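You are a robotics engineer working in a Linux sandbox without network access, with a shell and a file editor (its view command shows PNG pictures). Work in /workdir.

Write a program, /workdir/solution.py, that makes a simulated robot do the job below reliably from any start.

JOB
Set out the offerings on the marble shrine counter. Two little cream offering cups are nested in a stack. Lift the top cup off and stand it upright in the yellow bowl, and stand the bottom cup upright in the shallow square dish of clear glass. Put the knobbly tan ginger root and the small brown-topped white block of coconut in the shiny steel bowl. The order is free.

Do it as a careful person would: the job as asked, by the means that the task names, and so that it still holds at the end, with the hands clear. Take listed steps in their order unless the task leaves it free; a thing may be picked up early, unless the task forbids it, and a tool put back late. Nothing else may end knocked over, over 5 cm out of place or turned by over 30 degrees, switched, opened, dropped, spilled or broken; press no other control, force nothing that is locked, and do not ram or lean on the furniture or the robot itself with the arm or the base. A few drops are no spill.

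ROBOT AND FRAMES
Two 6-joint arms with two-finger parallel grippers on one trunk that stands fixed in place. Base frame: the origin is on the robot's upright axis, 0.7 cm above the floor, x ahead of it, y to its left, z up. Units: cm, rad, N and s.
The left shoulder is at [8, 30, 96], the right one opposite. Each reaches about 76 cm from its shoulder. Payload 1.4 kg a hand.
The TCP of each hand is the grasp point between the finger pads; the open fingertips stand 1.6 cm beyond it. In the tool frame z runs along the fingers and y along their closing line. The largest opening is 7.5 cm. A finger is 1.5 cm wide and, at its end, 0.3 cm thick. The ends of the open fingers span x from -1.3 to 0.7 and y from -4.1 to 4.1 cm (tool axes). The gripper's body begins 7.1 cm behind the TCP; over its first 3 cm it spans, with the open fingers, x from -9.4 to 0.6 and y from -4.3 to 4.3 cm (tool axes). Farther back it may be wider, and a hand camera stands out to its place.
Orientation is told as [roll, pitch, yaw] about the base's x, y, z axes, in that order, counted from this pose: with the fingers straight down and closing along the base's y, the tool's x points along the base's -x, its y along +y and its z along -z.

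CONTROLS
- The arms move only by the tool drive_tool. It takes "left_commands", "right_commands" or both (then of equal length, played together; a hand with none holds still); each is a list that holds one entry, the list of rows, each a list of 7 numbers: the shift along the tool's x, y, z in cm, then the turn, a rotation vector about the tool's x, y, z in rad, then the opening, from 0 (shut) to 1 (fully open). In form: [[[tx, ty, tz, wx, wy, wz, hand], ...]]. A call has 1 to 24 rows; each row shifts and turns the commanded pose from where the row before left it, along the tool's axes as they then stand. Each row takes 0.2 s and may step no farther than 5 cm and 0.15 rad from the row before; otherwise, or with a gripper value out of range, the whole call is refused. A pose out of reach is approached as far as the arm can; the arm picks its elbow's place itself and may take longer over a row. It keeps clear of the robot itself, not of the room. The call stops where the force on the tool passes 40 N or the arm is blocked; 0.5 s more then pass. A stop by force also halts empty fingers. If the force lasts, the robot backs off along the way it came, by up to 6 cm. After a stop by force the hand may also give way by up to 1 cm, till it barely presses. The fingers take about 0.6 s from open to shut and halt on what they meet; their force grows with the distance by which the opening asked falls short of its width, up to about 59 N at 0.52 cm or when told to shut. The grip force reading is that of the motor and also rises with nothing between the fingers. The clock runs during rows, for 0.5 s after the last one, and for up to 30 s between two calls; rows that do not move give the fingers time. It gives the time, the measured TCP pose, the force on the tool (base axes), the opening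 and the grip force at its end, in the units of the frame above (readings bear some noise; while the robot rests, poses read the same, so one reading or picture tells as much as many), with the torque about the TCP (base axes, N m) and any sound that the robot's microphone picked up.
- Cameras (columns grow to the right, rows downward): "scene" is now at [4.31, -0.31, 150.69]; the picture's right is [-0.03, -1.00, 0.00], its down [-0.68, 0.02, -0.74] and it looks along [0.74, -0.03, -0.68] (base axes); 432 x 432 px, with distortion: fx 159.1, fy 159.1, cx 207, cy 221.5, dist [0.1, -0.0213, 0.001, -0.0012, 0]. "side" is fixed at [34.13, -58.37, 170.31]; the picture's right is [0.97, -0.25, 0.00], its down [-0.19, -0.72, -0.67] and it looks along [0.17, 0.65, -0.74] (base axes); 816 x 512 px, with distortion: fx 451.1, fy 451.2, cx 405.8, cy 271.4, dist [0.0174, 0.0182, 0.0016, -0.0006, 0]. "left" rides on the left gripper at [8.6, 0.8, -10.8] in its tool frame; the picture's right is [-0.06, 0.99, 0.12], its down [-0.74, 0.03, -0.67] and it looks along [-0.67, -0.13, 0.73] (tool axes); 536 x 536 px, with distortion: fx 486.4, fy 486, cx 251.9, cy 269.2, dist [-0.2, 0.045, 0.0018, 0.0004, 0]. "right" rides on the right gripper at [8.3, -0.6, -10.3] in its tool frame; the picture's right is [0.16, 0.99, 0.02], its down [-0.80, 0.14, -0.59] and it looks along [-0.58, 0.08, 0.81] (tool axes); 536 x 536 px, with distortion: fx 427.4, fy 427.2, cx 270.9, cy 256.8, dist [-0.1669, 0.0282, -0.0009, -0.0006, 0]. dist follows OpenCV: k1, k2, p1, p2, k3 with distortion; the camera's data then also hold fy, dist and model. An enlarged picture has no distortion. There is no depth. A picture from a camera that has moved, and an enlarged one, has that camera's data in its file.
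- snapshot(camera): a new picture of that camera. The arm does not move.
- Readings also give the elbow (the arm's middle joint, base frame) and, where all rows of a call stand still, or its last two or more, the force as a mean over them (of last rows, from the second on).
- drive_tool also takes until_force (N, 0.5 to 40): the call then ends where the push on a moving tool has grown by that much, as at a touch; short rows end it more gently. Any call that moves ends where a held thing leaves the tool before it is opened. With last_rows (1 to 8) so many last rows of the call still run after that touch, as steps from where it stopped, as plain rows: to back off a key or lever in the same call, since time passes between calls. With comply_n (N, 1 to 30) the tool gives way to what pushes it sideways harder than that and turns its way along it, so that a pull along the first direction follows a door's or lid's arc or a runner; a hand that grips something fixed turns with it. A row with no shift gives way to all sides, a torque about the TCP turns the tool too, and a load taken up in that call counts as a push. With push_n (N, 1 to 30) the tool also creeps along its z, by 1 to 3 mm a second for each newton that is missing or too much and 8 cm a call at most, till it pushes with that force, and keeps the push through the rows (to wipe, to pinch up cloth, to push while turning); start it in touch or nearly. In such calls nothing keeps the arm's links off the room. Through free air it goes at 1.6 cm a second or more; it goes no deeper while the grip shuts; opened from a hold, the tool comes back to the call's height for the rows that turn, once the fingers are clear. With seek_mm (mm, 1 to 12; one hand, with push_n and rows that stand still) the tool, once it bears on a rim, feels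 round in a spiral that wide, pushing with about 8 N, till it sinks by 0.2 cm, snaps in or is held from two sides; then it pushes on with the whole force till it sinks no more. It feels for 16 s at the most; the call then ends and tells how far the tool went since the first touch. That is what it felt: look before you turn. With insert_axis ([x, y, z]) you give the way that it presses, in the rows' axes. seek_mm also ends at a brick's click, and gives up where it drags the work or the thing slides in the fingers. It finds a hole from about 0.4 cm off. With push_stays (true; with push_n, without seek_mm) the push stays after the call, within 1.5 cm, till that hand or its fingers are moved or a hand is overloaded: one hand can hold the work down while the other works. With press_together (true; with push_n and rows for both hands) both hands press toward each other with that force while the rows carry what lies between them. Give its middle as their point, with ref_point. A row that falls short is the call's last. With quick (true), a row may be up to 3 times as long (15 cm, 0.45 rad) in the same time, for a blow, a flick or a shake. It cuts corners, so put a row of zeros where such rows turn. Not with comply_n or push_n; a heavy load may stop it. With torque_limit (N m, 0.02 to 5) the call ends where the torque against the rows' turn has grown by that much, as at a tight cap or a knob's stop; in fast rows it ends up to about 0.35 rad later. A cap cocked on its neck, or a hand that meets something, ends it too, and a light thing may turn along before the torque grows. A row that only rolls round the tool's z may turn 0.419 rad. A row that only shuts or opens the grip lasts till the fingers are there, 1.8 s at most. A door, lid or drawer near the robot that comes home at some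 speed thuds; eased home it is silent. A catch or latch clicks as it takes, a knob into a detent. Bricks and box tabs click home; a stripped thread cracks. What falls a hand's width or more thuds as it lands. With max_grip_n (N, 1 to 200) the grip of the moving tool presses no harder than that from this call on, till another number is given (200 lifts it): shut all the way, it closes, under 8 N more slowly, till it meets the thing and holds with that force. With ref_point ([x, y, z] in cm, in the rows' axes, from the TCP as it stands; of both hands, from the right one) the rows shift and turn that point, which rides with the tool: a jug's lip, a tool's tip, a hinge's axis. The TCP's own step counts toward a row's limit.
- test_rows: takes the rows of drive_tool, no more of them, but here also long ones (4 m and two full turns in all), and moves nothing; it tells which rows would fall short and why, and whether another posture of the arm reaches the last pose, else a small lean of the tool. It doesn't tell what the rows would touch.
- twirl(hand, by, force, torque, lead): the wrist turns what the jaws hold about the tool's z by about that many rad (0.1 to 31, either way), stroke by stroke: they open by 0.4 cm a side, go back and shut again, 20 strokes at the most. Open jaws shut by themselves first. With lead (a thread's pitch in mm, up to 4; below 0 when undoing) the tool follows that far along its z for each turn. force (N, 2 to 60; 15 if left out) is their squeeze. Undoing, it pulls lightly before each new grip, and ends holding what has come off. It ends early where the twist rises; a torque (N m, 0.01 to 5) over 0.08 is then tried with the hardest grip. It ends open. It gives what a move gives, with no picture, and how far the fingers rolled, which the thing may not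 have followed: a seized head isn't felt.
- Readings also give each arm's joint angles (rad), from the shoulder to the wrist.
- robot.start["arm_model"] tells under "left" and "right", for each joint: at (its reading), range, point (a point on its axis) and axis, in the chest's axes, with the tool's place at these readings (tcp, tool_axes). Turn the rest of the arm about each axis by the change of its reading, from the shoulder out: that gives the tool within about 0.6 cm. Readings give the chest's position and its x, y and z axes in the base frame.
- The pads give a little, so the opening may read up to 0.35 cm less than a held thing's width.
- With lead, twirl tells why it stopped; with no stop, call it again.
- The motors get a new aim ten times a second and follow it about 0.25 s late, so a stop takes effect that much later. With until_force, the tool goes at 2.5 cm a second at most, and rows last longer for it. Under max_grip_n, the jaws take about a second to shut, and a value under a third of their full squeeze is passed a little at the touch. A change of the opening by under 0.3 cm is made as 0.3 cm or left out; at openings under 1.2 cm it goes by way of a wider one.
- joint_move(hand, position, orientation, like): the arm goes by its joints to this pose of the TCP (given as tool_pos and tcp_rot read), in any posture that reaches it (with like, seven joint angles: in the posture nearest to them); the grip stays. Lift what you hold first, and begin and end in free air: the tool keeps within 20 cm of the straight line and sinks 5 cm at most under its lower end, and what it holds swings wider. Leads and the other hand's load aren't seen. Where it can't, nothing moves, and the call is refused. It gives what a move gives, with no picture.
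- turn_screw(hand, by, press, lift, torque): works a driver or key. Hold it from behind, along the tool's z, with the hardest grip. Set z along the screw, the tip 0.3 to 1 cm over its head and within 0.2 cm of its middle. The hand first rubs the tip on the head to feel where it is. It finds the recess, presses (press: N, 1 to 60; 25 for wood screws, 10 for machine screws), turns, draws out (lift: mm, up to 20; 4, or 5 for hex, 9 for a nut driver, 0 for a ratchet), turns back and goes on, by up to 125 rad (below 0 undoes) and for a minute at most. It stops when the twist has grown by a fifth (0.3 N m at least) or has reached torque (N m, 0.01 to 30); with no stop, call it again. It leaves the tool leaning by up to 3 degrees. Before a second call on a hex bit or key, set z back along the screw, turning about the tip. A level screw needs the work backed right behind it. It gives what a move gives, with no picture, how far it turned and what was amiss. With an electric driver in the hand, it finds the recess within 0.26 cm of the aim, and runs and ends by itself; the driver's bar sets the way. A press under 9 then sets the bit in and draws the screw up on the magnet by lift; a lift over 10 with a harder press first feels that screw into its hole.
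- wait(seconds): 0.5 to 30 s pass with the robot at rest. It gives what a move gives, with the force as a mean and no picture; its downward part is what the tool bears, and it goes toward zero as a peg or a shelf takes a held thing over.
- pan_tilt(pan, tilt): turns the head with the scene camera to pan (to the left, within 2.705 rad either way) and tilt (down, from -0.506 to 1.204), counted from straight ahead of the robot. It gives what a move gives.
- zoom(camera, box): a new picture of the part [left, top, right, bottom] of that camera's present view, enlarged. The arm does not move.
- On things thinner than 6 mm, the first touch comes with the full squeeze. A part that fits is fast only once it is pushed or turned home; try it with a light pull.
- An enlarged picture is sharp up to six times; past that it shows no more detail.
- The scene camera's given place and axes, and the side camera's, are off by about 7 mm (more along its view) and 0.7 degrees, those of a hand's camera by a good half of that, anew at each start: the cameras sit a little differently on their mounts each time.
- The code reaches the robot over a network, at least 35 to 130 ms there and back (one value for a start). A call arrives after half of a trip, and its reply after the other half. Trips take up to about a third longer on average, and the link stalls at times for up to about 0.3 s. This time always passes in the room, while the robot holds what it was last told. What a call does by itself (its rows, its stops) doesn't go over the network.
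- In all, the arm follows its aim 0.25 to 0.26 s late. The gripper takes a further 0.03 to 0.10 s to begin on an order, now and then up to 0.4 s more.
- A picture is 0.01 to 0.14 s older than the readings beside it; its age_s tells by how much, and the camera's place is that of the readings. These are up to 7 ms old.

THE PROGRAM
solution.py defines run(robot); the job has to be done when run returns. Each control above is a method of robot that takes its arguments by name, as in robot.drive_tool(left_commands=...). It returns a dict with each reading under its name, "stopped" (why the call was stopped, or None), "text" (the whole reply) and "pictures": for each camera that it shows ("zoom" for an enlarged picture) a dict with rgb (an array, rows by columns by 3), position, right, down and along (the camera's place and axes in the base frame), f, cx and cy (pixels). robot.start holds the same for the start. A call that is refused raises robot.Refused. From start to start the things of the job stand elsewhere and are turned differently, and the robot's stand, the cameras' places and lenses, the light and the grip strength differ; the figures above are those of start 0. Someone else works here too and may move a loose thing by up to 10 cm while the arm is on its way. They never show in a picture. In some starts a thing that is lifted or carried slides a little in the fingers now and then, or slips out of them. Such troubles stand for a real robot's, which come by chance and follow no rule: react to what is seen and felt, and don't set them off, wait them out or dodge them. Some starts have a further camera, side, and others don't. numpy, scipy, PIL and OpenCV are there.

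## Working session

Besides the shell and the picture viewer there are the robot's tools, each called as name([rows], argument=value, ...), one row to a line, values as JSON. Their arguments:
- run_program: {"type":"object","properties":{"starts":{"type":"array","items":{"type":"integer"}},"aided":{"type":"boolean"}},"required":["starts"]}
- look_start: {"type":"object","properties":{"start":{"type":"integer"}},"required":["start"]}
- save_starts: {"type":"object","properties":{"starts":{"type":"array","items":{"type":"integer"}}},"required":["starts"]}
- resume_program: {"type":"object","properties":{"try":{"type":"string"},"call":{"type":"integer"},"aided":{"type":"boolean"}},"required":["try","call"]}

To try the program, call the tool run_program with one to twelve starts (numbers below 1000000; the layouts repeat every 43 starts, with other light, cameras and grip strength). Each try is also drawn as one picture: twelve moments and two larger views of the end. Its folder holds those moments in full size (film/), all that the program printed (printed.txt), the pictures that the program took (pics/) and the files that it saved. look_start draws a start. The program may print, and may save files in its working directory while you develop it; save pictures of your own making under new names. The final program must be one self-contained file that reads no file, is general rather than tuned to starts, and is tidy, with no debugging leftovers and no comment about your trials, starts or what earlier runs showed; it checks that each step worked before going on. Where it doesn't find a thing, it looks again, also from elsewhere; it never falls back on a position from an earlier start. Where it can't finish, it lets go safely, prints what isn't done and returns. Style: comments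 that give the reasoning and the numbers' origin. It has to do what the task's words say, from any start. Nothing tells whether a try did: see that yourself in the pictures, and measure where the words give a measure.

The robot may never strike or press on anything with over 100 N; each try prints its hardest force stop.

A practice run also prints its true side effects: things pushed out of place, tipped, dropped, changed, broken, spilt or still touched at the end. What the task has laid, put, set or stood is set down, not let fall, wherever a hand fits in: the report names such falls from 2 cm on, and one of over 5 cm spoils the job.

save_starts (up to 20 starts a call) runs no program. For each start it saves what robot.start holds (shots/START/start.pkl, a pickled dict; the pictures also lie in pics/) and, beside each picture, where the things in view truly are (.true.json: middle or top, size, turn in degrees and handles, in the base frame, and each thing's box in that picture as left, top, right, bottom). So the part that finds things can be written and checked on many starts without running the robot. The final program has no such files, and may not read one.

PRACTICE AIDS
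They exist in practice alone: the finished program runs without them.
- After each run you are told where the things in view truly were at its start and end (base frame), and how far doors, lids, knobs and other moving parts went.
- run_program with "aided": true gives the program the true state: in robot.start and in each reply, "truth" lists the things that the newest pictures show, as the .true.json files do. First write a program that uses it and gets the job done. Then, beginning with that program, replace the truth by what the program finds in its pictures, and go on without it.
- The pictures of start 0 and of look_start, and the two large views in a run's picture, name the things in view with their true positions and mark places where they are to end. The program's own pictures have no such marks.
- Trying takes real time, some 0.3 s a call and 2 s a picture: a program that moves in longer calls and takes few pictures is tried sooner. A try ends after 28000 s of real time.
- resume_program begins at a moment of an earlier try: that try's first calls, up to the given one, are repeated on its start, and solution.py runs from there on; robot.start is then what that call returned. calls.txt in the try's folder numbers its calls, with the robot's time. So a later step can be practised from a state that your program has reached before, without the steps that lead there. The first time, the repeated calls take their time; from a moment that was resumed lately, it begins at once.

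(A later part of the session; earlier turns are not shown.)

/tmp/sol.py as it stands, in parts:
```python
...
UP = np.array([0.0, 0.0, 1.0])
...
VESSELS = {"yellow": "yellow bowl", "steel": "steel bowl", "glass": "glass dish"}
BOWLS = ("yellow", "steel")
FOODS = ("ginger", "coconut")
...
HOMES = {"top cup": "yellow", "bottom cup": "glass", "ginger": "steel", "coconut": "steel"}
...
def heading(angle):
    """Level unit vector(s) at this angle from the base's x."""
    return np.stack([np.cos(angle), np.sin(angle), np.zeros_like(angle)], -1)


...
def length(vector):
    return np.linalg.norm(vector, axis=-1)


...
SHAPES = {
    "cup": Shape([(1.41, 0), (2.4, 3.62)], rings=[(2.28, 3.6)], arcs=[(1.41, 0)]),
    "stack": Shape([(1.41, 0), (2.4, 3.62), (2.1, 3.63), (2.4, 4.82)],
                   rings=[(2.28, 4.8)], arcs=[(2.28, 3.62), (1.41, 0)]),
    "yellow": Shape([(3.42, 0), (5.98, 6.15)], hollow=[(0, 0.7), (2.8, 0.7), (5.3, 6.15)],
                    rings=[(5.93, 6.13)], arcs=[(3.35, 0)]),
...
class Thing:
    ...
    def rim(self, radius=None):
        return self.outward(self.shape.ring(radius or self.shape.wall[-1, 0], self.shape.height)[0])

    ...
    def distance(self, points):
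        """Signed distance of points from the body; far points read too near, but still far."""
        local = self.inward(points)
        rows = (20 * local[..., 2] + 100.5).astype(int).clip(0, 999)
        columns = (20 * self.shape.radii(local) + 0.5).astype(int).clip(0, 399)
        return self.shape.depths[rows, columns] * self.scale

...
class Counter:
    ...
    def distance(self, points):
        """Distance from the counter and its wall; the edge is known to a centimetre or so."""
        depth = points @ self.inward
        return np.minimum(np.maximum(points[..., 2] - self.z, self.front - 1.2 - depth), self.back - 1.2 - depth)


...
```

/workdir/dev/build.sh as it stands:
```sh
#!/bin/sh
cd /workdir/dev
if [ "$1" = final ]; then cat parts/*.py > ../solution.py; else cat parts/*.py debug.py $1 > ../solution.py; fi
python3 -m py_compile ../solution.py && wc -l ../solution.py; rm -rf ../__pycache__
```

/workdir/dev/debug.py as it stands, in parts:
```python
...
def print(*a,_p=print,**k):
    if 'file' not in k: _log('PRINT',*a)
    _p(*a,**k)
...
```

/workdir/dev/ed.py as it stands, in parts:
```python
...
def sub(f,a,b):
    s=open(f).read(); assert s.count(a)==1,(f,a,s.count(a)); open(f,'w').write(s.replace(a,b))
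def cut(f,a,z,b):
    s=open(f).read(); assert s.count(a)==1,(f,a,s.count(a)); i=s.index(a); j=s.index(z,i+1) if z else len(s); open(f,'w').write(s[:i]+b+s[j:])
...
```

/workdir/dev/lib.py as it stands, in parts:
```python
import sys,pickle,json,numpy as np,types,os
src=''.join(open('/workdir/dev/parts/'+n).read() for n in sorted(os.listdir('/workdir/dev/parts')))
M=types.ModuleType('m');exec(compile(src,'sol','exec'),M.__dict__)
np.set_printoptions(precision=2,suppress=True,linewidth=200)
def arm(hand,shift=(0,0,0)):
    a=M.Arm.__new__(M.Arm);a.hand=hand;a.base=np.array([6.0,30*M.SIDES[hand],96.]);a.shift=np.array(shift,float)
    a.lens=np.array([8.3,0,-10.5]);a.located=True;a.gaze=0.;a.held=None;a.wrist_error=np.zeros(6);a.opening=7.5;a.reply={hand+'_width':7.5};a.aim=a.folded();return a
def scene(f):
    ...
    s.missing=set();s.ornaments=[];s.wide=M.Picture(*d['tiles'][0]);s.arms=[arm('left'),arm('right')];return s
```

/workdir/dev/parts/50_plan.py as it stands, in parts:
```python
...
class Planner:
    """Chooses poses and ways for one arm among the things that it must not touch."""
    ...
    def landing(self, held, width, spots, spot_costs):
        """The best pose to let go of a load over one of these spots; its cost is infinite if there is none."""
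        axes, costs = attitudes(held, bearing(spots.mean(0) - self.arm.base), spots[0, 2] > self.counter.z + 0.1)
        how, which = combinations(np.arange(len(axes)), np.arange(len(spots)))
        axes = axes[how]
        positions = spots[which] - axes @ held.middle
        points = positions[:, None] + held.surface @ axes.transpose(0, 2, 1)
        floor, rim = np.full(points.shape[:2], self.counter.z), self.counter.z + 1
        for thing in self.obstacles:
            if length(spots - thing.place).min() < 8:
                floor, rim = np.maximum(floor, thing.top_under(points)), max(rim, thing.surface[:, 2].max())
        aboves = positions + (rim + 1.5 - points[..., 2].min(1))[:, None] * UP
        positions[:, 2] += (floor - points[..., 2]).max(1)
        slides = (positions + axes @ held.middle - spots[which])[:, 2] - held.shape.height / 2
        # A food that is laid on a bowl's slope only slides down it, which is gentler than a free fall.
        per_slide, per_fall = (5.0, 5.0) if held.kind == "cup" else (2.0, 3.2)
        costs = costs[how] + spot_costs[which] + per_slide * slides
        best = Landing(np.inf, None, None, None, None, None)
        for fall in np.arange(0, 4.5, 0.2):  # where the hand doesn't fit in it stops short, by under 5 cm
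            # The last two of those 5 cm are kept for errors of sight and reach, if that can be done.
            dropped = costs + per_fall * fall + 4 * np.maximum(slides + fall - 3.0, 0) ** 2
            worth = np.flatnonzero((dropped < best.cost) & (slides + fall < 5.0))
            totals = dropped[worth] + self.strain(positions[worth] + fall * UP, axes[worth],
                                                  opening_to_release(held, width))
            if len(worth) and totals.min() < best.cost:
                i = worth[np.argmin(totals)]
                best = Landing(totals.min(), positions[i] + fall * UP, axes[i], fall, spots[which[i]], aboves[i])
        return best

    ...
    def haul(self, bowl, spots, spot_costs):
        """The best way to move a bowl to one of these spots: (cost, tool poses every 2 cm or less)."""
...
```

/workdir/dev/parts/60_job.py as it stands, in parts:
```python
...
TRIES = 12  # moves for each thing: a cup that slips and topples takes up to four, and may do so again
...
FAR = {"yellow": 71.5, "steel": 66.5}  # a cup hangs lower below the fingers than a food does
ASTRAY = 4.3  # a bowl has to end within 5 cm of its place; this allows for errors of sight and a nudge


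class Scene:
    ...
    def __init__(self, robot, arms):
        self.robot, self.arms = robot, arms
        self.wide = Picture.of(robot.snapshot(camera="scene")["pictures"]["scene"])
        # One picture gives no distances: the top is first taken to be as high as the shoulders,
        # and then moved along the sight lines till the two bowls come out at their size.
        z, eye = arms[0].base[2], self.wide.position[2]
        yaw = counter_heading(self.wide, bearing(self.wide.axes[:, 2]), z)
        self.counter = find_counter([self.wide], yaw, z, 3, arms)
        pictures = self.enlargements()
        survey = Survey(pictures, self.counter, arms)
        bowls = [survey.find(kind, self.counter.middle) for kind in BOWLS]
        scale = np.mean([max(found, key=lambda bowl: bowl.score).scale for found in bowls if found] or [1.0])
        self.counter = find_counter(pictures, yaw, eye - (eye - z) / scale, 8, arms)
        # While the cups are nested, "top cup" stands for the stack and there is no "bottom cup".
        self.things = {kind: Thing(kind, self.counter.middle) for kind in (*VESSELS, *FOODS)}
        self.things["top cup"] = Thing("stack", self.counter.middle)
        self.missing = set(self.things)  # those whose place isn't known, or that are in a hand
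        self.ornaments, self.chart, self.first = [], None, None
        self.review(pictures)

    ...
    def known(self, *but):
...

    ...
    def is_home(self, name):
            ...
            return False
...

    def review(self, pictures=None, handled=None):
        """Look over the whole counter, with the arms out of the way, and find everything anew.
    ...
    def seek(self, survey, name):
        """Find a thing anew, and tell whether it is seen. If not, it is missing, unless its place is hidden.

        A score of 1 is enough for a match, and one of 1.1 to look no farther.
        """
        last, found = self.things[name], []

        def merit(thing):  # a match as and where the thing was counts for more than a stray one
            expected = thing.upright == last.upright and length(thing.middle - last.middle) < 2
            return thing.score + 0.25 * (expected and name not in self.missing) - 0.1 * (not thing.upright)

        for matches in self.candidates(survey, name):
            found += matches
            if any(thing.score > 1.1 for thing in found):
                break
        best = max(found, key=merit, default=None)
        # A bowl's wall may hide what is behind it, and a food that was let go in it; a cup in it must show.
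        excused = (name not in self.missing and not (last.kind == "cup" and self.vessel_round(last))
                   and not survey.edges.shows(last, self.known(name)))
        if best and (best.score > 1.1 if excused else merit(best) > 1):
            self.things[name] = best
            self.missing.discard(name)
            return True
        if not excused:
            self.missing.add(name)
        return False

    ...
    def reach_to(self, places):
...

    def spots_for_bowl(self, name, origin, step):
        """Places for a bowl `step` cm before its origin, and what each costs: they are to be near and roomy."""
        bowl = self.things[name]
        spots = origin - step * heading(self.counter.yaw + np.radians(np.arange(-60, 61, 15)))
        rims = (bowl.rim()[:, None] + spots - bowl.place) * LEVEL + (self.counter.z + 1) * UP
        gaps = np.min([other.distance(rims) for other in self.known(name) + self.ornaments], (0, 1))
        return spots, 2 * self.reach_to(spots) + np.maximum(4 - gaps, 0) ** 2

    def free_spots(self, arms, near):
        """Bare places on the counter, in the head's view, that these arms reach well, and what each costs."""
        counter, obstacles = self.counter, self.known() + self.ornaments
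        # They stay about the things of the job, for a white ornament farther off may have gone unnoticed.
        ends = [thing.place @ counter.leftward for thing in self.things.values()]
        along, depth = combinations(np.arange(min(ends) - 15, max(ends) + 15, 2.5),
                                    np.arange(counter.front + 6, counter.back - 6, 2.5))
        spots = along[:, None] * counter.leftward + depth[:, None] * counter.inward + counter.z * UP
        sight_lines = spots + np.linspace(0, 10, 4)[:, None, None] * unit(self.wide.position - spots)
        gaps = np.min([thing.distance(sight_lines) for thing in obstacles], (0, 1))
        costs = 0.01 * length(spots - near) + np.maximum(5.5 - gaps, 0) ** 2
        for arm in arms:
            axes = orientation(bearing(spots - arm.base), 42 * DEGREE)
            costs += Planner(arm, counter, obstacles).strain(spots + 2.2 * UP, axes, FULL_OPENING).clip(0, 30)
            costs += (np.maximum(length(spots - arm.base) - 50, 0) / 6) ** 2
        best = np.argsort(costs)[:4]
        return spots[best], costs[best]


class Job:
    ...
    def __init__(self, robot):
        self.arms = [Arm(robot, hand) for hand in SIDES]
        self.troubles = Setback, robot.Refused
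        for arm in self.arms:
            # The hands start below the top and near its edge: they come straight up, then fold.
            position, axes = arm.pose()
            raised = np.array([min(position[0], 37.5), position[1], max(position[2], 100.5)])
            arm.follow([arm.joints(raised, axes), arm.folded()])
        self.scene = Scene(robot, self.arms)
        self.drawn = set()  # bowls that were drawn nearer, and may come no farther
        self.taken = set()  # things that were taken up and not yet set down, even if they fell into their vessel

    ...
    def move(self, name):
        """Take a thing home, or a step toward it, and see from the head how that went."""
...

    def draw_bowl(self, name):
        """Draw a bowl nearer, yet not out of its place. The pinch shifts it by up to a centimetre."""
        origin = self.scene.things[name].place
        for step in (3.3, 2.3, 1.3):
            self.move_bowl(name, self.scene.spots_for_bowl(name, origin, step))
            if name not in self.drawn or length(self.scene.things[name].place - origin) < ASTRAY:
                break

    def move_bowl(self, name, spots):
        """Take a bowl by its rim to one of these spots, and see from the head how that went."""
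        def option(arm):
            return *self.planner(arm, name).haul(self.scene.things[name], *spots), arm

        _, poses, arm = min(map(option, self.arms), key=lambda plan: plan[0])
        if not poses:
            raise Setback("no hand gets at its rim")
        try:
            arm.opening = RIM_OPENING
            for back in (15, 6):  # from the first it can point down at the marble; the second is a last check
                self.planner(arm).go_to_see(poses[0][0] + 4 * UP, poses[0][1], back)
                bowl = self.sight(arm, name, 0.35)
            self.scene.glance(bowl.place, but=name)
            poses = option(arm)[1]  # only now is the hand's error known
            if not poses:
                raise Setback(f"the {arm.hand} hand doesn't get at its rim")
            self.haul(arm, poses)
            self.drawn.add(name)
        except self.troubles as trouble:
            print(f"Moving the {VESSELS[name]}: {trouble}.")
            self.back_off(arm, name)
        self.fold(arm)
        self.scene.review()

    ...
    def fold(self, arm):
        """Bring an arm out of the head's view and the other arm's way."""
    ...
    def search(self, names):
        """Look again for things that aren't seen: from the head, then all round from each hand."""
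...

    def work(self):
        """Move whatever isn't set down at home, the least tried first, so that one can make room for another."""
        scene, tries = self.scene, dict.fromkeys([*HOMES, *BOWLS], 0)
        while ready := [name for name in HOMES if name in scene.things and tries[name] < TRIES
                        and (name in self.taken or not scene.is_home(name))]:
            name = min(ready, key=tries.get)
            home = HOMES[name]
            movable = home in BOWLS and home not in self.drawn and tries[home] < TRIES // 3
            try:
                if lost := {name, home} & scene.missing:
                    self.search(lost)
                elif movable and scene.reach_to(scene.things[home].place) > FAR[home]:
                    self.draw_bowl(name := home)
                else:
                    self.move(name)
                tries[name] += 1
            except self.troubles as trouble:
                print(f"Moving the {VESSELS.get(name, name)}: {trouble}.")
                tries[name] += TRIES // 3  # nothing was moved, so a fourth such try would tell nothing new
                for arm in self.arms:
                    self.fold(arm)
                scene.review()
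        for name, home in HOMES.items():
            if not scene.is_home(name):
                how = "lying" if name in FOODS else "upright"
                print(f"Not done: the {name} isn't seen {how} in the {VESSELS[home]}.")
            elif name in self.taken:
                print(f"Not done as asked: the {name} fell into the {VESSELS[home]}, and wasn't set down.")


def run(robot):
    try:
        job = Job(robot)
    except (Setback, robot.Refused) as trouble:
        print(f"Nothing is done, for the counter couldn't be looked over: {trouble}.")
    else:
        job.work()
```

```bash
cd /workdir/dev; cat ed.py; cat > /tmp/e.py <<'E'
from ed import *
sub(L,"else (2.0, 3.2)","else (2.4, 3.2)")
sub(J,'''ASTRAY = 4.3  # a bowl has to end within 5 cm of its place; this allows for errors of sight and a nudge
''','''# A bowl has to end within 5 cm of where it first stood. The pinch shifts it by up to a centimetre more than
# it is drawn, what is put in nudges it by up to half of one, and the head sees its shift to about 0.2 cm.
DRAW, ASTRAY_EMPTY, ASTRAY_FILLED = 3.3, 4.3, 4.7
''')
sub(J,'''        self.ornaments, self.chart, self.first = [], None, None
''','''        self.origins = {}  # where each was first seen
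        self.ornaments, self.chart, self.first = [], None, None
''')
sub(J,'''            self.things[name] = best
            self.missing.discard(name)
            return True''','''            self.things[name] = best
            self.origins.setdefault(name, best.place)
            self.missing.discard(name)
            return True''')
cut(J,'    def spots_for_bowl(','    def free_spots(','''    def astray(self, name):
        return length(self.things[name].place - self.origins[name])

    def spots_for_bowl(self, name, step):
        """The best places for a bowl `step` cm from its origin, and what each costs.

        They are to be near and roomy, with a free way to them from wherever it stands by now.
        """
        bowl = self.things[name]
        spots = self.origins[name] + step * heading(np.radians(np.arange(0, 360, 15)))
        drum = np.vstack([bowl.rim() - below * UP for below in (0, 2.5, 5)])
        swept = drum + np.linspace(0, spots - bowl.place, 9)[:, :, None]
        gaps = np.min([other.distance(swept) for other in self.known(name) + self.ornaments], (0, 3))
        free = gaps.min(0) > np.minimum(gaps[0] - 0.1, 0.5)
        costs = 2 * self.reach_to(spots) + np.maximum(3 - gaps[-1], 0) ** 2 + np.maximum(2 - gaps.min(0), 0) ** 2
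        best = [i for i in np.argsort(costs) if free[i]][:6]
        return spots[best], costs[best]

    def worth_drawing(self, name):
        """Whether a vessel is a bowl that stands too far off, and can come notably nearer."""
        reach = self.reach_to(self.things[name].place)
        return reach > FAR.get(name, np.inf) and any(
            self.reach_to(spot) < reach - 1.5 for spot in self.spots_for_bowl(name, DRAW)[0][:1])

''')
sub(J,'''        costs = 0.01 * length(spots - near) + np.maximum(5.5 - gaps, 0) ** 2
''','''        costs = 0.01 * length(spots - near) + np.maximum(5.5 - gaps, 0) ** 2
        for name in self.origins.keys() & BOWLS:  # one that someone has moved may have to come back
            costs += np.maximum(12 - length(spots - self.origins[name]), 0)
''')
sub(J,'''        self.drawn = set()  # bowls that were drawn nearer, and may come no farther''',
'''        self.drawn = set()  # bowls that a hand has moved, and so has to leave by their origins''')
cut(J,'    def draw_bowl(','    def move_bowl(','''    def draw_bowl(self, name, step):
        """Bring a bowl to `step` cm before its origin, or less if it is then seen too far from there."""
        for share in (1, 0.7, 0.4, 0.4):
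            self.move_bowl(name, self.scene.spots_for_bowl(name, share * step))
            if name not in self.drawn or self.scene.astray(name) < ASTRAY_EMPTY:
                break

''')
sub(J,'''            self.haul(arm, poses)
            self.drawn.add(name)
''','''            self.drawn.add(name)
            self.haul(arm, poses)
''')
cut(J,'    def work(self):','def run(robot):','''    def deliver(self, tries):
        """Move whatever isn't set down at home, the least tried first, so that one can make room for another."""
        scene = self.scene
        while ready := [name for name in HOMES if name in scene.things and tries[name] < TRIES
                        and (name in self.taken or not scene.is_home(name))]:
            name = min(ready, key=tries.get)
            home = HOMES[name]
            try:
                if lost := {name, home} & scene.missing:
                    self.search(lost)
                elif tries[home] < TRIES // 3 and scene.worth_drawing(home):
                    self.draw_bowl(name := home, DRAW)
                else:
                    self.move(name)
                tries[name] += 1
            except self.troubles as trouble:
                print(f"Moving the {VESSELS.get(name, name)}: {trouble}.")
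                tries[name] += TRIES // 3  # nothing was moved, so a fourth such try would tell nothing new
                for arm in self.arms:
                    self.fold(arm)
                scene.review()

    def strays(self):
        return [name for name in sorted(self.drawn) if self.scene.astray(name) > ASTRAY_FILLED]

    def work(self):
        tries = dict.fromkeys([*HOMES, *VESSELS], 0)
        self.deliver(tries)
        for name in self.strays():
            with contextlib.suppress(*self.troubles):
                self.draw_bowl(name, DRAW)
            self.deliver(tries)  # in case that upset what is in it
        for name, home in HOMES.items():
            if not self.scene.is_home(name):
                how = "lying" if name in FOODS else "upright"
                print(f"Not done: the {name} isn't seen {how} in the {VESSELS[home]}.")
            elif name in self.taken:
                print(f"Not done as asked: the {name} fell into the {VESSELS[home]}, and wasn't set down.")
        for name in self.strays():
            print(f"Not done as asked: the {VESSELS[name]} is {self.scene.astray(name):.0f} cm from its place.")


''')
sub(J,"self.draw_bowl(name := home, DRAW)","self.draw_bowl(name := home)")
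sub(J,"self.draw_bowl(name, DRAW)","self.draw_bowl(name)")
sub(J,'''    def draw_bowl(self, name, step):
        """Bring a bowl to `step` cm before its origin, or less if it is then seen too far from there."""''','''    def draw_bowl(self, name):
        """Bring a bowl to a spot before its origin, and closer to that if it is then seen too far astray."""''')
sub(J,"share * step))","share * DRAW))")
E
PYTHONPATH=. python3 /tmp/e.py; grep -n "TRUTH moved\|HAUL" ../runs/092_start{66,312,54,63}/log.txt | cut -c1-170; grep -l "bowl is no longer" ../runs/*/printed.txt
```

```text
import os; os.chdir('/workdir/dev')
def sub(f,a,b):
    s=open(f).read(); assert s.count(a)==1,(f,a,s.count(a)); open(f,'w').write(s.replace(a,b))
def cut(f,a,z,b):
    s=open(f).read(); assert s.count(a)==1,(f,a,s.count(a)); i=s.index(a); j=s.index(z,i+1) if z else len(s); open(f,'w').write(s[:i]+b+s[j:])
H,P,S,V,A,L,J=('parts/'+n for n in sorted(os.listdir('parts')))
../runs/092_start66/log.txt:5: 12   40.7 TRUTH moved yellow [73.5, -3.8, 98.8] [77.9, 0.4, 98.8]
../runs/092_start66/log.txt:16: 27   59.8 HAUL right yellow step [-2.46 -2.41 -0.12] rolls [-47, -41, -35] ([78.1, 0.5, 98.8], 16, 0) reach 76.70
../runs/092_start66/log.txt:18: 31   69.1 TRUTH moved yellow [78.1, 0.5, 98.8] [78.2, -1.5, 100.0]
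../runs/092_start66/log.txt:21: 34   72.6 TRUTH moved yellow [78.2, -1.5, 100.0] [76.1, -3.5, 99.5]
../runs/092_start66/log.txt:34: 69  106.0 HAUL right yellow step [-0.03  2.16  0.06] rolls [-41, -41, -47] ([76.3, -3.6, 98.8], -18, 0) reach 75.90
../runs/092_start66/log.txt:36: 72  114.0 TRUTH moved yellow [76.3, -3.6, 98.8] [76.8, -3.9, 100.1]
../runs/092_start66/log.txt:39: 75  117.0 TRUTH moved yellow [76.8, -3.9, 100.1] [76.9, -2.2, 100.6]
../runs/092_start66/log.txt:41: 78  118.3 TRUTH moved yellow [76.9, -2.2, 100.6] [76.9, -2.1, 99.9]
../runs/092_start312/log.txt:8: 14   46.0 HAUL right yellow step [-3.11 -1.32 -0.04] rolls [-29, -23, -23] ([73.9, -6.5, 98.4], -37, 0) reach 71.66
../runs/092_start312/log.txt:10: 17   53.4 TRUTH moved yellow [73.9, -6.5, 98.4] [73.8, -6.5, 98.8]
../runs/092_start312/log.txt:13: 20   56.3 TRUTH moved yellow [73.8, -6.5, 98.8] [70.6, -7.7, 98.5]
../runs/092_start312/log.txt:85: 93  137.7 TRUTH moved yellow [70.7, -7.6, 98.4] [78.6, -6.6, 98.4]
../runs/092_start312/log.txt:86: 94  142.5 TRUTH moved yellow [78.6, -6.6, 98.4] [80.7, -6.4, 98.4]
../runs/092_start54/log.txt:8: 14   45.4 HAUL right yellow step [-3.27 -0.46 -0.04] rolls [-29, -23, -23] ([73.9, -6.5, 98.4], -37, 0) reach 71.62
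../runs/092_start54/log.txt:10: 17   53.1 TRUTH moved yellow [73.9, -6.5, 98.4] [73.6, -6.4, 98.7]
../runs/092_start54/log.txt:13: 20   56.0 TRUTH moved yellow [73.6, -6.4, 98.7] [70.3, -7.4, 98.4]
../runs/092_start54/log.txt:15: 23   57.1 TRUTH moved yellow [70.3, -7.4, 98.4] [70.7, -7.2, 98.5]
../runs/092_start63/log.txt:8: 14   44.8 HAUL right yellow step [-3.47 -0.31 -0.04] rolls [-29, -23, -23] ([73.0, -3.4, 99.0], 106, 0) reach 71.78
../runs/092_start63/log.txt:10: 18   56.3 TRUTH moved yellow [73.0, -3.4, 99.0] [73.0, -4.4, 99.4]
../runs/092_start63/log.txt:13: 21   59.1 TRUTH moved yellow [73.0, -4.4, 99.4] [69.7, -5.0, 99.1]
../runs/020_start29/printed.txt
../runs/075_start128/printed.txt
../runs/075_start194/printed.txt
../runs/075_start42/printed.txt
../runs/075_start85/printed.txt
../runs/076_start128/printed.txt
../runs/076_start171/printed.txt
../runs/076_start42/printed.txt
../runs/076_start85/printed.txt
../runs/092_start66/printed.txt
../runs/100_start327/printed.txt
../runs/100_start330/printed.txt
../runs/102_start322/printed.txt
../runs/102_start331/printed.txt
```

```bash
cd /workdir/dev; sed '/^def _run/,$d' x19.py > x20.py; sh build.sh x20.py; cat > /tmp/f5.py <<'E'
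import sys,time;sys.path.insert(0,'/workdir/dev')
from lib import *
import glob
for r,o in (('102_start322',(69.3,4.4)),('102_start331',None)):
    fs=sorted(glob.glob(f'/workdir/runs/{r}/tiles*.pkl'))
    s=scene([f for f in fs if int(f[-7:-4])>=26][0]);s0=scene([f for f in fs if int(f[-7:-4])>=20][0])
    s.origins={n:t.place for n,t in s0.things.items()}
    print(s.origins['steel'],s.things['steel'].place,s.astray('steel'),s.worth_drawing('steel'),s.worth_drawing('glass'),s.worth_drawing('yellow'))
    sp=s.spots_for_bowl('steel',3.3);print(sp)
    for a in s.arms:
        t=time.time();c,p=M.Planner(a,s.counter,s.known('steel')).haul(s.things['steel'],*sp);print(c,p and len(p),time.time()-t)
    print(s.free_spots(s.arms,s.things['ginger'].place))
E
python3 /tmp/f5.py
```

```text
2062 ../solution.py
[69.33  4.31 96.5 ] [70.66 -4.45 96.5 ] 8.855888546246334 True False False
(array([[66.14,  5.16, 96.5 ],
       [66.47,  5.96, 96.5 ],
       [66.03,  4.31, 96.5 ],
       [66.99,  6.64, 96.5 ],
       [66.14,  3.45, 96.5 ],
       [66.47,  2.66, 96.5 ]]), array([130.13, 130.15, 130.59, 130.77, 131.48, 132.73]))
131.8879679183625 7 0.5472714900970459
131.21154384026153 7 0.5856316089630127
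(array([[58.78,  2.19, 96.5 ],
       [58.8 ,  4.69, 96.5 ],
       [58.85,  9.69, 96.5 ],
       [58.83,  7.19, 96.5 ]]), array([38.44, 38.65, 38.88, 38.89]))
[72.03  5.24 93.03] [76.06  1.6  93.03] 5.436502430369829 True False False
(array([[68.84,  6.1 , 93.03],
       [69.17,  6.89, 93.03],
       [68.73,  5.24, 93.03],
       [69.69,  7.58, 93.03],
       [68.84,  4.39, 93.03],
       [70.38,  8.1 , 93.03]]), array([134.46, 134.53, 134.87, 135.05, 135.72, 136.  ]))
137.3481525725997 6 0.48791980743408203
140.3001081954112 6 0.30333995819091797
(array([[56.13,  2.13, 93.03],
       [55.93, -0.36, 93.03],
       [56.33,  4.62, 93.03],
       [58.62,  1.93, 93.03]]), array([4.51, 4.92, 5.28, 7.38]))
```

```bash
cd /workdir/dev; cat > /tmp/e.py <<'E'
from ed import *
sub(J,"np.maximum(12 - length(spots - self.origins[name]), 0)","np.maximum(SHAPES[name].radius + 4 - length(spots - self.origins[name]), 0) ** 2")
E
PYTHONPATH=. python3 /tmp/e.py; sh build.sh x20.py
```

```text
2062 ../solution.py
```

run_program(starts=[322,331,66,312,300,304,324,323], aided=true)

```text
start 322: the program ran to its end; ended at 649 s after 371 calls; force stops 0; side effects: weighing bowl was pushed out of place; picture: runs/103_start322/film.png
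truly, at the start (base frame, cm): offering cup middle [59.6, -9.5, 98.4], turned 179.0 degrees; yellow dish middle [60.2, -22.4, 98.4], turned -143.0 degrees; offering cup middle [59.6, -9.5, 97.2], turned 179.0 degrees; glass ashtray middle [58.5, -39.3, 96.7], turned 167.0 degrees; fresh ginger root middle [68.8, 19.1, 96.5], turned 86.0 degrees; weighing bowl middle [68.2, 5.1, 98.2], turned -60.0 degrees; dried coconut piece middle [62.5, 28.1, 96.2], turned 49.0 degrees; incense bowl middle [64.2, 46.5, 99.9], turned 161.0 degrees; pagoda ornament middle [73.3, -29.7, 111.4], turned 146.0 degrees; pagoda ornament middle [75.9, 28.9, 107.5], turned 149.0 degrees
truly, at the end (base frame, cm): offering cup middle [60.2, -22.2, 97.6], turned 167.0 degrees; yellow dish middle [60.2, -22.4, 98.4], turned -143.0 degrees; offering cup middle [58.8, -39.5, 98.1], turned 147.0 degrees; glass ashtray middle [58.5, -39.3, 96.7], turned 167.0 degrees; fresh ginger root middle [61.8, 6.5, 96.9], turned 14.0 degrees; weighing bowl middle [62.9, 4.8, 98.2], turned -80.0 degrees; dried coconut piece middle [62.5, 28.1, 96.2], turned 49.0 degrees
Moving the coconut: no camera shows the steel bowl.
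Moving the ginger: no camera shows the steel bowl.
Moving the coconut: no camera shows the steel bowl.
Moving the ginger: no camera shows the steel bowl.
Moving the coconut: no camera shows the steel bowl.
Moving the ginger: no camera shows the steel bowl.
Not done: the ginger isn't seen lying in the steel bowl.
Not done: the coconut isn't seen lying in the steel bowl.

start 331: the program ran to its end; ended at 362 s after 216 calls; force stops 0; side effects: none; picture: runs/103_start331/film.png
truly, at the start (base frame, cm): offering cup middle [56.6, -9.3, 97.2], turned 175.0 degrees; yellow dish middle [54.1, -28.7, 97.2], turned -20.0 degrees; offering cup middle [56.6, -9.3, 96.0], turned 175.0 degrees; glass ashtray middle [54.0, -42.9, 95.4], turned 84.0 degrees; fresh ginger root middle [53.7, 20.0, 95.3], turned -174.0 degrees; weighing bowl middle [71.2, 5.0, 97.0], turned -85.0 degrees; dried coconut piece middle [63.5, 25.0, 95.0], turned 2.0 degrees; incense bowl middle [65.5, 47.9, 98.7], turned 146.0 degrees; pagoda ornament middle [77.2, 30.4, 105.7], turned -178.0 degrees; pagoda ornament middle [68.2, -32.4, 108.4], turned -155.0 degrees
truly, at the end (base frame, cm): offering cup middle [54.1, -28.6, 96.4], turned 154.0 degrees; yellow dish middle [54.1, -28.7, 97.2], turned -20.0 degrees; offering cup middle [54.2, -43.0, 96.8], turned 137.0 degrees; glass ashtray middle [54.0, -42.9, 95.4], turned 84.0 degrees; fresh ginger root middle [68.5, 6.6, 95.7], turned 180.0 degrees; weighing bowl middle [67.5, 6.4, 97.0], turned -87.0 degrees; dried coconut piece middle [66.5, 4.4, 96.3], turned -31.0 degrees

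start 66: the program ran to its end; ended at 348 s after 228 calls; force stops 0; side effects: fresh ginger root was let fall 2 cm into its place; picture: runs/103_start66/film.png
truly, at the start (base frame, cm): offering cup middle [60.3, -0.5, 98.7], turned -177.0 degrees; yellow dish middle [73.5, -3.8, 98.8], turned 17.0 degrees; offering cup middle [60.3, -0.5, 97.5], turned -177.0 degrees; glass ashtray middle [64.1, -26.9, 97.0], turned 60.0 degrees; fresh ginger root middle [61.5, 37.1, 96.8], turned -91.0 degrees; weighing bowl middle [71.3, 12.4, 98.5], turned -103.0 degrees; dried coconut piece middle [63.6, 24.8, 96.5], turned -162.0 degrees; incense bowl middle [62.3, 55.8, 100.3], turned -162.0 degrees; pagoda ornament middle [77.5, 40.8, 107.2], turned 145.0 degrees; pagoda ornament middle [79.4, -19.2, 111.7], turned 176.0 degrees
truly, at the end (base frame, cm): offering cup middle [69.1, -5.3, 97.9], turned 176.0 degrees; yellow dish middle [69.4, -5.2, 98.8], turned 33.0 degrees; offering cup middle [63.8, -26.8, 98.4], turned 155.0 degrees; glass ashtray middle [64.1, -26.9, 97.0], turned 60.0 degrees; fresh ginger root middle [73.0, 12.1, 97.3], turned -115.0 degrees; weighing bowl middle [71.3, 12.5, 98.5], turned -104.0 degrees; dried coconut piece middle [71.0, 14.1, 98.0], turned 152.0 degrees

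start 312: the program ran to its end; ended at 320 s after 223 calls; force stops 0; side effects: none; picture: runs/103_start312/film.png
truly, at the start (base frame, cm): offering cup middle [62.1, 1.3, 98.3], turned 176.0 degrees; yellow dish middle [73.9, -6.5, 98.4], turned -37.0 degrees; offering cup middle [62.1, 1.3, 97.1], turned 176.0 degrees; glass ashtray middle [63.5, -27.3, 96.6], turned -23.0 degrees; fresh ginger root middle [66.7, 35.8, 96.4], turned 118.0 degrees; weighing bowl middle [68.9, 14.9, 98.1], turned 90.0 degrees; dried coconut piece middle [61.2, 43.9, 96.1], turned 61.0 degrees; pagoda ornament middle [75.0, -47.0, 114.1], turned -141.0 degrees; incense bowl middle [70.9, 56.4, 99.9], turned -154.0 degrees; pagoda ornament middle [80.7, -23.2, 110.7], turned -174.0 degrees; pagoda ornament middle [82.4, 35.9, 106.9], turned -161.0 degrees
truly, at the end (base frame, cm): offering cup middle [70.5, -6.9, 97.5], turned 165.0 degrees; yellow dish middle [70.4, -7.2, 98.4], turned -41.0 degrees; offering cup middle [64.0, -27.2, 98.0], turned 148.0 degrees; glass ashtray middle [63.5, -27.3, 96.6], turned -23.0 degrees; fresh ginger root middle [70.2, 15.3, 96.8], turned 95.0 degrees; weighing bowl middle [69.1, 15.0, 98.1], turned 90.0 degrees; dried coconut piece middle [71.5, 16.1, 98.5], turned 24.0 degrees

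start 300: the program ran to its end; ended at 415 s after 273 calls; force stops 0; side effects: none; picture: runs/103_start300/film.png
truly, at the start (base frame, cm): offering cup middle [57.0, 7.0, 98.0], turned -176.0 degrees; yellow dish middle [75.4, 1.0, 98.1], turned -87.0 degrees; offering cup middle [57.0, 7.0, 96.9], turned -176.0 degrees; glass ashtray middle [58.1, -22.0, 96.3], turned -134.0 degrees; fresh ginger root middle [61.1, 41.8, 96.2], turned 95.0 degrees; weighing bowl middle [59.7, 25.9, 97.8], turned 121.0 degrees; dried coconut piece middle [52.3, 40.4, 95.9], turned -170.0 degrees; pagoda ornament middle [72.9, -14.8, 110.1], turned -129.0 degrees; pagoda ornament middle [78.0, -45.3, 113.9], turned 174.0 degrees; pagoda ornament middle [71.5, 41.9, 107.2], turned 173.0 degrees; incense bowl middle [57.2, 64.6, 99.6], turned -178.0 degrees
truly, at the end (base frame, cm): offering cup middle [71.0, 1.3, 97.3], turned 173.0 degrees; yellow dish middle [71.2, 1.4, 98.1], turned -86.0 degrees; offering cup middle [58.3, -22.2, 97.7], turned 136.0 degrees; glass ashtray middle [58.1, -22.0, 96.3], turned -134.0 degrees; fresh ginger root middle [59.4, 24.9, 96.6], turned 102.0 degrees; weighing bowl middle [59.7, 25.9, 97.8], turned 121.0 degrees; dried coconut piece middle [60.9, 27.3, 97.5], turned -168.0 degrees
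Moving the bottom cup: the bottom cup is no longer where it was.

start 304: the program ran to its end; ended at 336 s after 225 calls; force stops 0; side effects: none; picture: runs/103_start304/film.png
truly, at the start (base frame, cm): offering cup middle [54.7, -7.7, 98.7], turned 174.0 degrees; yellow dish middle [70.0, -16.8, 98.8], turned -178.0 degrees; offering cup middle [54.7, -7.7, 97.6], turned 174.0 degrees; glass ashtray middle [55.9, -40.5, 97.1], turned 48.0 degrees; fresh ginger root middle [65.2, 19.7, 96.9], turned 154.0 degrees; weighing bowl middle [71.5, 2.4, 98.5], turned -32.0 degrees; dried coconut piece middle [54.5, 26.9, 96.6], turned -176.0 degrees; incense bowl middle [64.4, 48.0, 100.3], turned 135.0 degrees; pagoda ornament middle [78.3, 22.2, 107.0], turned -180.0 degrees; pagoda ornament middle [72.3, -34.8, 111.7], turned -150.0 degrees
truly, at the end (base frame, cm): offering cup middle [70.9, -16.8, 98.0], turned 159.0 degrees; yellow dish middle [69.8, -16.8, 98.8], turned 179.0 degrees; offering cup middle [56.3, -40.7, 98.5], turned 144.0 degrees; glass ashtray middle [55.9, -40.5, 97.1], turned 48.0 degrees; fresh ginger root middle [66.9, 3.8, 97.3], turned 146.0 degrees; weighing bowl middle [67.8, 3.8, 98.5], turned -35.0 degrees; dried coconut piece middle [68.6, 5.5, 97.7], turned 156.0 degrees
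Moving the bottom cup: the bottom cup is no longer where it was.

start 324: the program ran to its end; ended at 362 s after 261 calls; force stops 0; side effects: none; picture: runs/103_start324/film.png
truly, at the start (base frame, cm): offering cup middle [60.3, -0.5, 98.7], turned -177.0 degrees; yellow dish middle [73.5, -3.8, 98.8], turned 17.0 degrees; offering cup middle [60.3, -0.5, 97.5], turned -177.0 degrees; glass ashtray middle [64.1, -26.9, 97.0], turned 60.0 degrees; fresh ginger root middle [61.5, 37.1, 96.8], turned -91.0 degrees; weighing bowl middle [71.3, 12.4, 98.5], turned -103.0 degrees; dried coconut piece middle [63.6, 24.8, 96.5], turned -162.0 degrees; incense bowl middle [62.3, 55.8, 100.3], turned -162.0 degrees; pagoda ornament middle [77.5, 40.8, 107.2], turned 145.0 degrees; pagoda ornament middle [79.4, -19.2, 111.7], turned 176.0 degrees
truly, at the end (base frame, cm): offering cup middle [71.3, -5.3, 97.9], turned 175.0 degrees; yellow dish middle [71.1, -5.5, 98.8], turned 18.0 degrees; offering cup middle [64.2, -26.9, 98.4], turned 157.0 degrees; glass ashtray middle [64.1, -26.9, 97.0], turned 60.0 degrees; fresh ginger root middle [70.0, 12.5, 97.2], turned -83.0 degrees; weighing bowl middle [68.0, 13.2, 98.5], turned -103.0 degrees; dried coconut piece middle [67.3, 15.0, 97.5], turned -150.0 degrees

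start 323: the program ran to its end; ended at 321 s after 223 calls; force stops 0; side effects: fresh ginger root was let fall 2 cm into its place; picture: runs/103_start323/film.png
truly, at the start (base frame, cm): offering cup middle [63.8, -3.9, 98.0], turned -179.0 degrees; yellow dish middle [69.3, -14.7, 98.1], turned 91.0 degrees; offering cup middle [63.8, -3.9, 96.9], turned -179.0 degrees; glass ashtray middle [64.4, -32.4, 96.4], turned -95.0 degrees; fresh ginger root middle [61.5, 19.3, 96.2], turned -170.0 degrees; weighing bowl middle [76.3, 12.2, 97.9], turned -111.0 degrees; dried coconut piece middle [63.5, 27.2, 95.9], turned 131.0 degrees; incense bowl middle [66.9, 52.0, 99.6], turned 171.0 degrees; pagoda ornament middle [77.7, 38.7, 108.1], turned -171.0 degrees; pagoda ornament middle [80.7, -28.7, 109.7], turned -175.0 degrees
truly, at the end (base frame, cm): offering cup middle [68.9, -15.0, 97.3], turned 170.0 degrees; yellow dish middle [69.2, -14.9, 98.1], turned 92.0 degrees; offering cup middle [64.7, -32.4, 97.8], turned 154.0 degrees; glass ashtray middle [64.4, -32.4, 96.4], turned -95.0 degrees; fresh ginger root middle [72.7, 13.0, 96.6], turned 137.0 degrees; weighing bowl middle [73.0, 12.9, 97.9], turned -116.0 degrees; dried coconut piece middle [73.5, 14.9, 97.2], turned 152.0 degrees
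```

```bash
cd /workdir/runs/103_start322; n=$(grep -n "HAUL\|transfer left ginger" log.txt | head -1 | cut -d: -f1); tail -n +$((n-4)) log.txt | grep -v "handseek\|look l\|look r" | head -62 | cut -c1-200; for s in 66 300 304; do echo == $s; grep -E "HAUL|TRUTH" ../103_start$s/log.txt | cut -c1-150; done
```

```text
109  158.7   confirm steel 0.65 [ 0.06 -0.06 -0.05]
111  160.9   confirm steel 0.67 [-0.05  0.09 -0.02]
112  160.9   glance |yel 61.5,-23.0 1.60 |ste 69.3,4.4 0.67 |gla 60.5,-40.3 1.20 |gin 70.1,18.2 1.54 |coc 63.5,27.1 1.31 |top 60.9,-22.7 1.47H |bot 60.1,-40.1 1.26H 0.4s
112  160.9 HAUL left steel step [-3.21  0.83  0.  ] rolls [9, 9, 9] ([68.2, 5.1, 98.2], -60, 0) reach 66.75
115  166.5   settle [-0.06 -0.06 -0.15] trim [ 1 -3 -7 -4  1  5] F [9.9, -5.9, 2.3]
116  169.1 TRUTH moved steel [68.2, 5.1, 98.2] [67.6, 4.8, 98.3]
118  169.1    haul 0.00 0.72 [ 65.66  -0.51 101.81] ([67.6, 4.8, 98.3], -56, 3) [(60.2, -22.2, 97.6, 0)]
118  169.1   grip 0.00 -> 0.72 39.40
119  171.6 TRUTH moved steel [67.6, 4.8, 98.3] [64.4, 6.1, 98.4]
121  171.6    haul 0.00 0.72 [ 62.45   0.47 102.11] ([64.4, 6.1, 98.4], -56, 4) [(60.2, -22.2, 97.6, 0)]
124  172.8    haul 0.00 0.70 [ 62.7    0.37 101.9 ] ([64.7, 6.0, 98.4], -56, 3) [(60.2, -22.2, 97.6, 0)]
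127  173.9    haul 0.50 0.70 [ 62.7    0.37 101.91] ([64.7, 6.0, 98.4], -56, 3) [(60.2, -22.2, 97.6, 0)]
130  175.6    haul 0.82 0.82 [ 62.68   0.4  101.76] ([64.9, 6.1, 98.2], -57, 0) [(60.2, -22.2, 97.6, 0)]
133  176.7    haul 1.15 1.10 [ 62.67   0.38 101.75] ([64.9, 6.1, 98.2], -57, 0) [(60.2, -22.2, 97.6, 0)]
141  190.2 STOCK left [ 0.28 -0.25  0.61] []
147  190.2 survey |yel 61.5,-23.0 1.60 |ste 65.9,5.4 1.37 |gla 60.5,-40.3 1.25 |gin 70.1,18.2 1.54 |coc 63.5,27.1 1.30 |top 60.9,-22.7 1.47H |bot 60.1,-40.1 1.27H 8.3s
147  190.2   truth |cup0 60.2,-22.2 y167 t0 |yell 60.2,-22.4 y-143 t0 |cup1 58.8,-39.5 y147 t0 |glas 58.5,-39.3 y167 t0 |ging 68.8,19.1 y86 t0 |stee 64.9,6.1 y-57 t0 |coco 62.5,28.1 y49 t0
147  190.2 transfer left ginger reach 63 9.84 grasp 2.82 yaw -2 tilt 50 5.90 1.0s
147  190.2 transfer right ginger reach 78 none 0.0s
147  190.2 transfer left ginger reach 51 7.08 grasp 2.94 yaw 70 tilt 50 3.00 8.7s
147  190.2 transfer left ginger reach 63 4.02 grasp 2.82 yaw -2 tilt 50 5.90 0.1s
149  214.1   confirm ginger 0.92 [-0.11  0.01  0.03]
150  214.1   glance |yel 61.5,-23.0 1.60 |ste 65.9,5.4 1.37 |gla 60.5,-40.3 1.25 |gin 69.9,18.2 0.92 |coc 63.5,27.1 1.30 |top 60.9,-22.7 1.47H |bot 60.1,-40.1 1.27H 0.5s
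150  214.1 transfer left ginger reach 63 9.68 grasp 2.78 yaw -2 tilt 50 5.90 0.9s
152  217.8   confirm ginger 0.79 [0.02 0.02 0.03]
155  221.6   settle [-0.2  -0.14 -0.3 ] trim [0 0 0 0 0 0] F [-1.1, -0.6, 2.3]
156  221.6   confirm ginger 0.61 [ 0.02 -0.04  0.02]
163  227.7   settle [-0.08  0.02 -0.29] trim [  4  37 -40  38  17  -4] F [-3.5, 0.5, 2.1]
164  227.7   confirm ginger 0.63 [0.01 0.   0.03]
165  229.8   grip 0.00 -> 5.88 26.80
167  231.6   landing 6.90 yaw -67 tilt 60 fall 0.00 total 2.12 0.3s
167  231.6   LAND spot [-2.64 -0.65  0.7 ] mid [-2.64 -0.65  3.92]
169  236.9   confirm steel 0.65 [ 0.05 -0.03 -0.03]
171  239.6   confirm steel 0.67 [-0.12  0.16  0.02]
171  239.6   landing 6.81 yaw -67 tilt 60 fall 0.00 total 2.12 0.3s
171  239.6   LAND spot [-2.64 -0.65  0.7 ] mid [-2.64 -0.65  3.92]
172  241.8 TRUTH moved steel [64.8, 6.1, 98.2] [63.9, 6.2, 98.9]
173  242.6 TRUTH moved steel [63.9, 6.2, 98.9] [63.7, 5.9, 98.8]
173  242.6   settle [-0.05  0.3  -0.81] trim [0 0 0 0 0 0] F [12.6, -1.3, 3.8]
175  244.4   settle [-0.02  0.14 -0.02] trim [ -2  26 -27  27  -7  -9] F [3.0, 1.1, 3.0]
177  244.4 REL before bowl [63.5  5.8 96.1] t14 gin [-1.5  0.1  3.3] t11 believed [-2.66 -0.51  4.01] reach 63.11
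183  249.2 REL after  bowl [63.3  5.8 96.2] t16 gin [-1.1  1.1  1. ] t16
184  251.4 TRUTH moved steel [63.3, 5.8, 99.0] [62.9, 4.8, 98.2]
191  256.4 survey |yel 61.5,-23.0 1.60 |ste MISSING |gla 60.5,-40.3 1.25 |gin 63.7,5.6 0.76 |coc 63.5,27.1 1.31 |top 60.9,-22.7 1.46H |bot 60.1,-40.1 1.27H 12.2s
191  256.4   truth |cup0 60.2,-22.2 y167 t0 |yell 60.2,-22.4 y-143 t0 |cup1 58.8,-39.5 y147 t0 |glas 58.5,-39.3 y167 t0 |ging 61.8,6.5 y14 t0 |stee 62.9,4.8 y-80 t0 |coco 62.5,28.1 y49 t0
197  256.4 survey |yel 61.5,-23.0 1.60 |ste MISSING |gla 60.5,-40.3 1.25 |gin 63.7,5.6 0.80 |coc 63.5,27.1 1.31 |top 60.9,-22.7 1.47H |bot 60.1,-40.1 1.26H 13.4s
197  256.4   truth |cup0 60.2,-22.2 y167 t0 |yell 60.2,-22.4 y-143 t0 |cup1 58.8,-39.5 y147 t0 |glas 58.5,-39.3 y167 t0 |ging 61.8,6.5 y14 t0 |stee 62.9,4.8 y-80 t0 |coco 62.5,28.1 y49 t0
213  321.6 PRINT Moving the coconut: no camera shows the steel bowl.
221  323.6 survey |yel 61.4,-23.0 1.60 |ste MISSING |gla 60.5,-40.3 1.25 |gin 63.7,5.6 0.79 |coc 63.5,27.1 1.31 |top 60.9,-22.7 1.47H |bot 60.1,-40.1 1.27H 12.2s
221  323.6   truth |cup0 60.2,-22.2 y167 t0 |yell 60.2,-22.4 y-143 t0 |cup1 58.8,-39.5 y147 t0 |glas 58.5,-39.3 y167 t0 |ging 61.8,6.5 y14 t0 |stee 62.9,4.8 y-80 t0 |coco 62.5,28.1 y49 t0
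227  323.6 survey |yel 61.5,-23.0 1.59 |ste MISSING |gla 60.5,-40.3 1.25 |gin 63.7,5.6 0.80 |coc 63.5,27.1 1.31 |top 60.9,-22.7 1.47H |bot 60.1,-40.1 1.27H 12.6s
227  323.6   truth |cup0 60.2,-22.2 y167 t0 |yell 60.2,-22.4 y-143 t0 |cup1 58.8,-39.5 y147 t0 |glas 58.5,-39.3 y167 t0 |ging 61.8,6.5 y14 t0 |stee 62.9,4.8 y-80 t0 |coco 62.5,28.1 y49 t0
243  387.7 PRINT Moving the ginger: no camera shows the steel bowl.
251  389.7 survey |yel 61.4,-23.0 1.60 |ste MISSING |gla 60.5,-40.3 1.25 |gin 63.7,5.6 0.81 |coc 63.5,27.1 1.31 |top 60.9,-22.7 1.47H |bot 60.1,-40.1 1.26H 11.8s
251  389.7   truth |cup0 60.2,-22.2 y167 t0 |yell 60.2,-22.4 y-143 t0 |cup1 58.8,-39.5 y147 t0 |glas 58.5,-39.3 y167 t0 |ging 61.8,6.5 y14 t0 |stee 62.9,4.8 y-80 t0 |coco 62.5,28.1 y49 t0
257  389.7 survey |yel 61.5,-23.0 1.60 |ste MISSING |gla 60.5,-40.3 1.25 |gin 63.7,5.6 0.80 |coc 63.5,27.1 1.31 |top 60.9,-22.7 1.47H |bot 60.1,-40.1 1.27H 11.7s
257  389.7   truth |cup0 60.2,-22.2 y167 t0 |yell 60.2,-22.4 y-143 t0 |cup1 58.8,-39.5 y147 t0 |glas 58.5,-39.3 y167 t0 |ging 61.8,6.5 y14 t0 |stee 62.9,4.8 y-80 t0 |coco 62.5,28.1 y49 t0
273  451.7 PRINT Moving the coconut: no camera shows the steel bowl.
281  453.7 survey |yel 61.5,-23.0 1.60 |ste MISSING |gla 60.5,-40.3 1.25 |gin 63.7,5.6 0.81 |coc 63.5,27.1 1.31 |top 60.9,-22.7 1.47H |bot 60.1,-40.1 1.27H 12.5s
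281  453.7   truth |cup0 60.2,-22.2 y167 t0 |yell 60.2,-22.4 y-143 t0 |cup1 58.8,-39.5 y147 t0 |glas 58.5,-39.3 y167 t0 |ging 61.8,6.5 y14 t0 |stee 62.9,4.8 y-80 t0 |coco 62.5,28.1 y49 t0
287  453.7 survey |yel 61.5,-23.0 1.59 |ste MISSING |gla 60.5,-40.3 1.25 |gin 63.7,5.6 0.80 |coc 63.5,27.1 1.31 |top 60.9,-22.7 1.47H |bot 60.1,-40.1 1.28H 11.8s
287  453.7   truth |cup0 60.2,-22.2 y167 t0 |yell 60.2,-22.4 y-143 t0 |cup1 58.8,-39.5 y147 t0 |glas 58.5,-39.3 y167 t0 |ging 61.8,6.5 y14 t0 |stee 62.9,4.8 y-80 t0 |coco 62.5,28.1 y49 t0
== 66
 14   45.1 HAUL right yellow step [-2.87 -1.68 -0.04] rolls [29, 23, 23] ([73.5, -3.8, 98.8], 17, 0) reach 71.15
 19   55.2 TRUTH moved yellow [73.5, -3.8, 98.8] [72.3, -3.8, 99.3]
 22   58.3 TRUTH moved yellow [72.3, -3.8, 99.3] [69.3, -5.4, 99.0]
== 300
 14   41.7 HAUL left yellow step [-3.47  0.79 -0.05] rolls [41, 35, 35] ([75.4, 1.0, 98.1], -87, 0) reach 76.29
 19   50.9 TRUTH moved yellow [75.4, 1.0, 98.1] [75.1, 1.0, 99.0]
 22   53.8 TRUTH moved yellow [75.1, 1.0, 99.0] [71.0, 1.1, 98.8]
== 304
 76  134.8 HAUL left steel step [-3.3   0.82  0.  ] rolls [15, 15, 15] ([71.5, 2.4, 98.5], -32, 0) reach 70.88
 81  143.7 TRUTH moved steel [71.5, 2.4, 98.5] [71.2, 2.4, 98.7]
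 84  146.0 TRUTH moved steel [71.2, 2.4, 98.7] [68.0, 3.6, 98.7]
```

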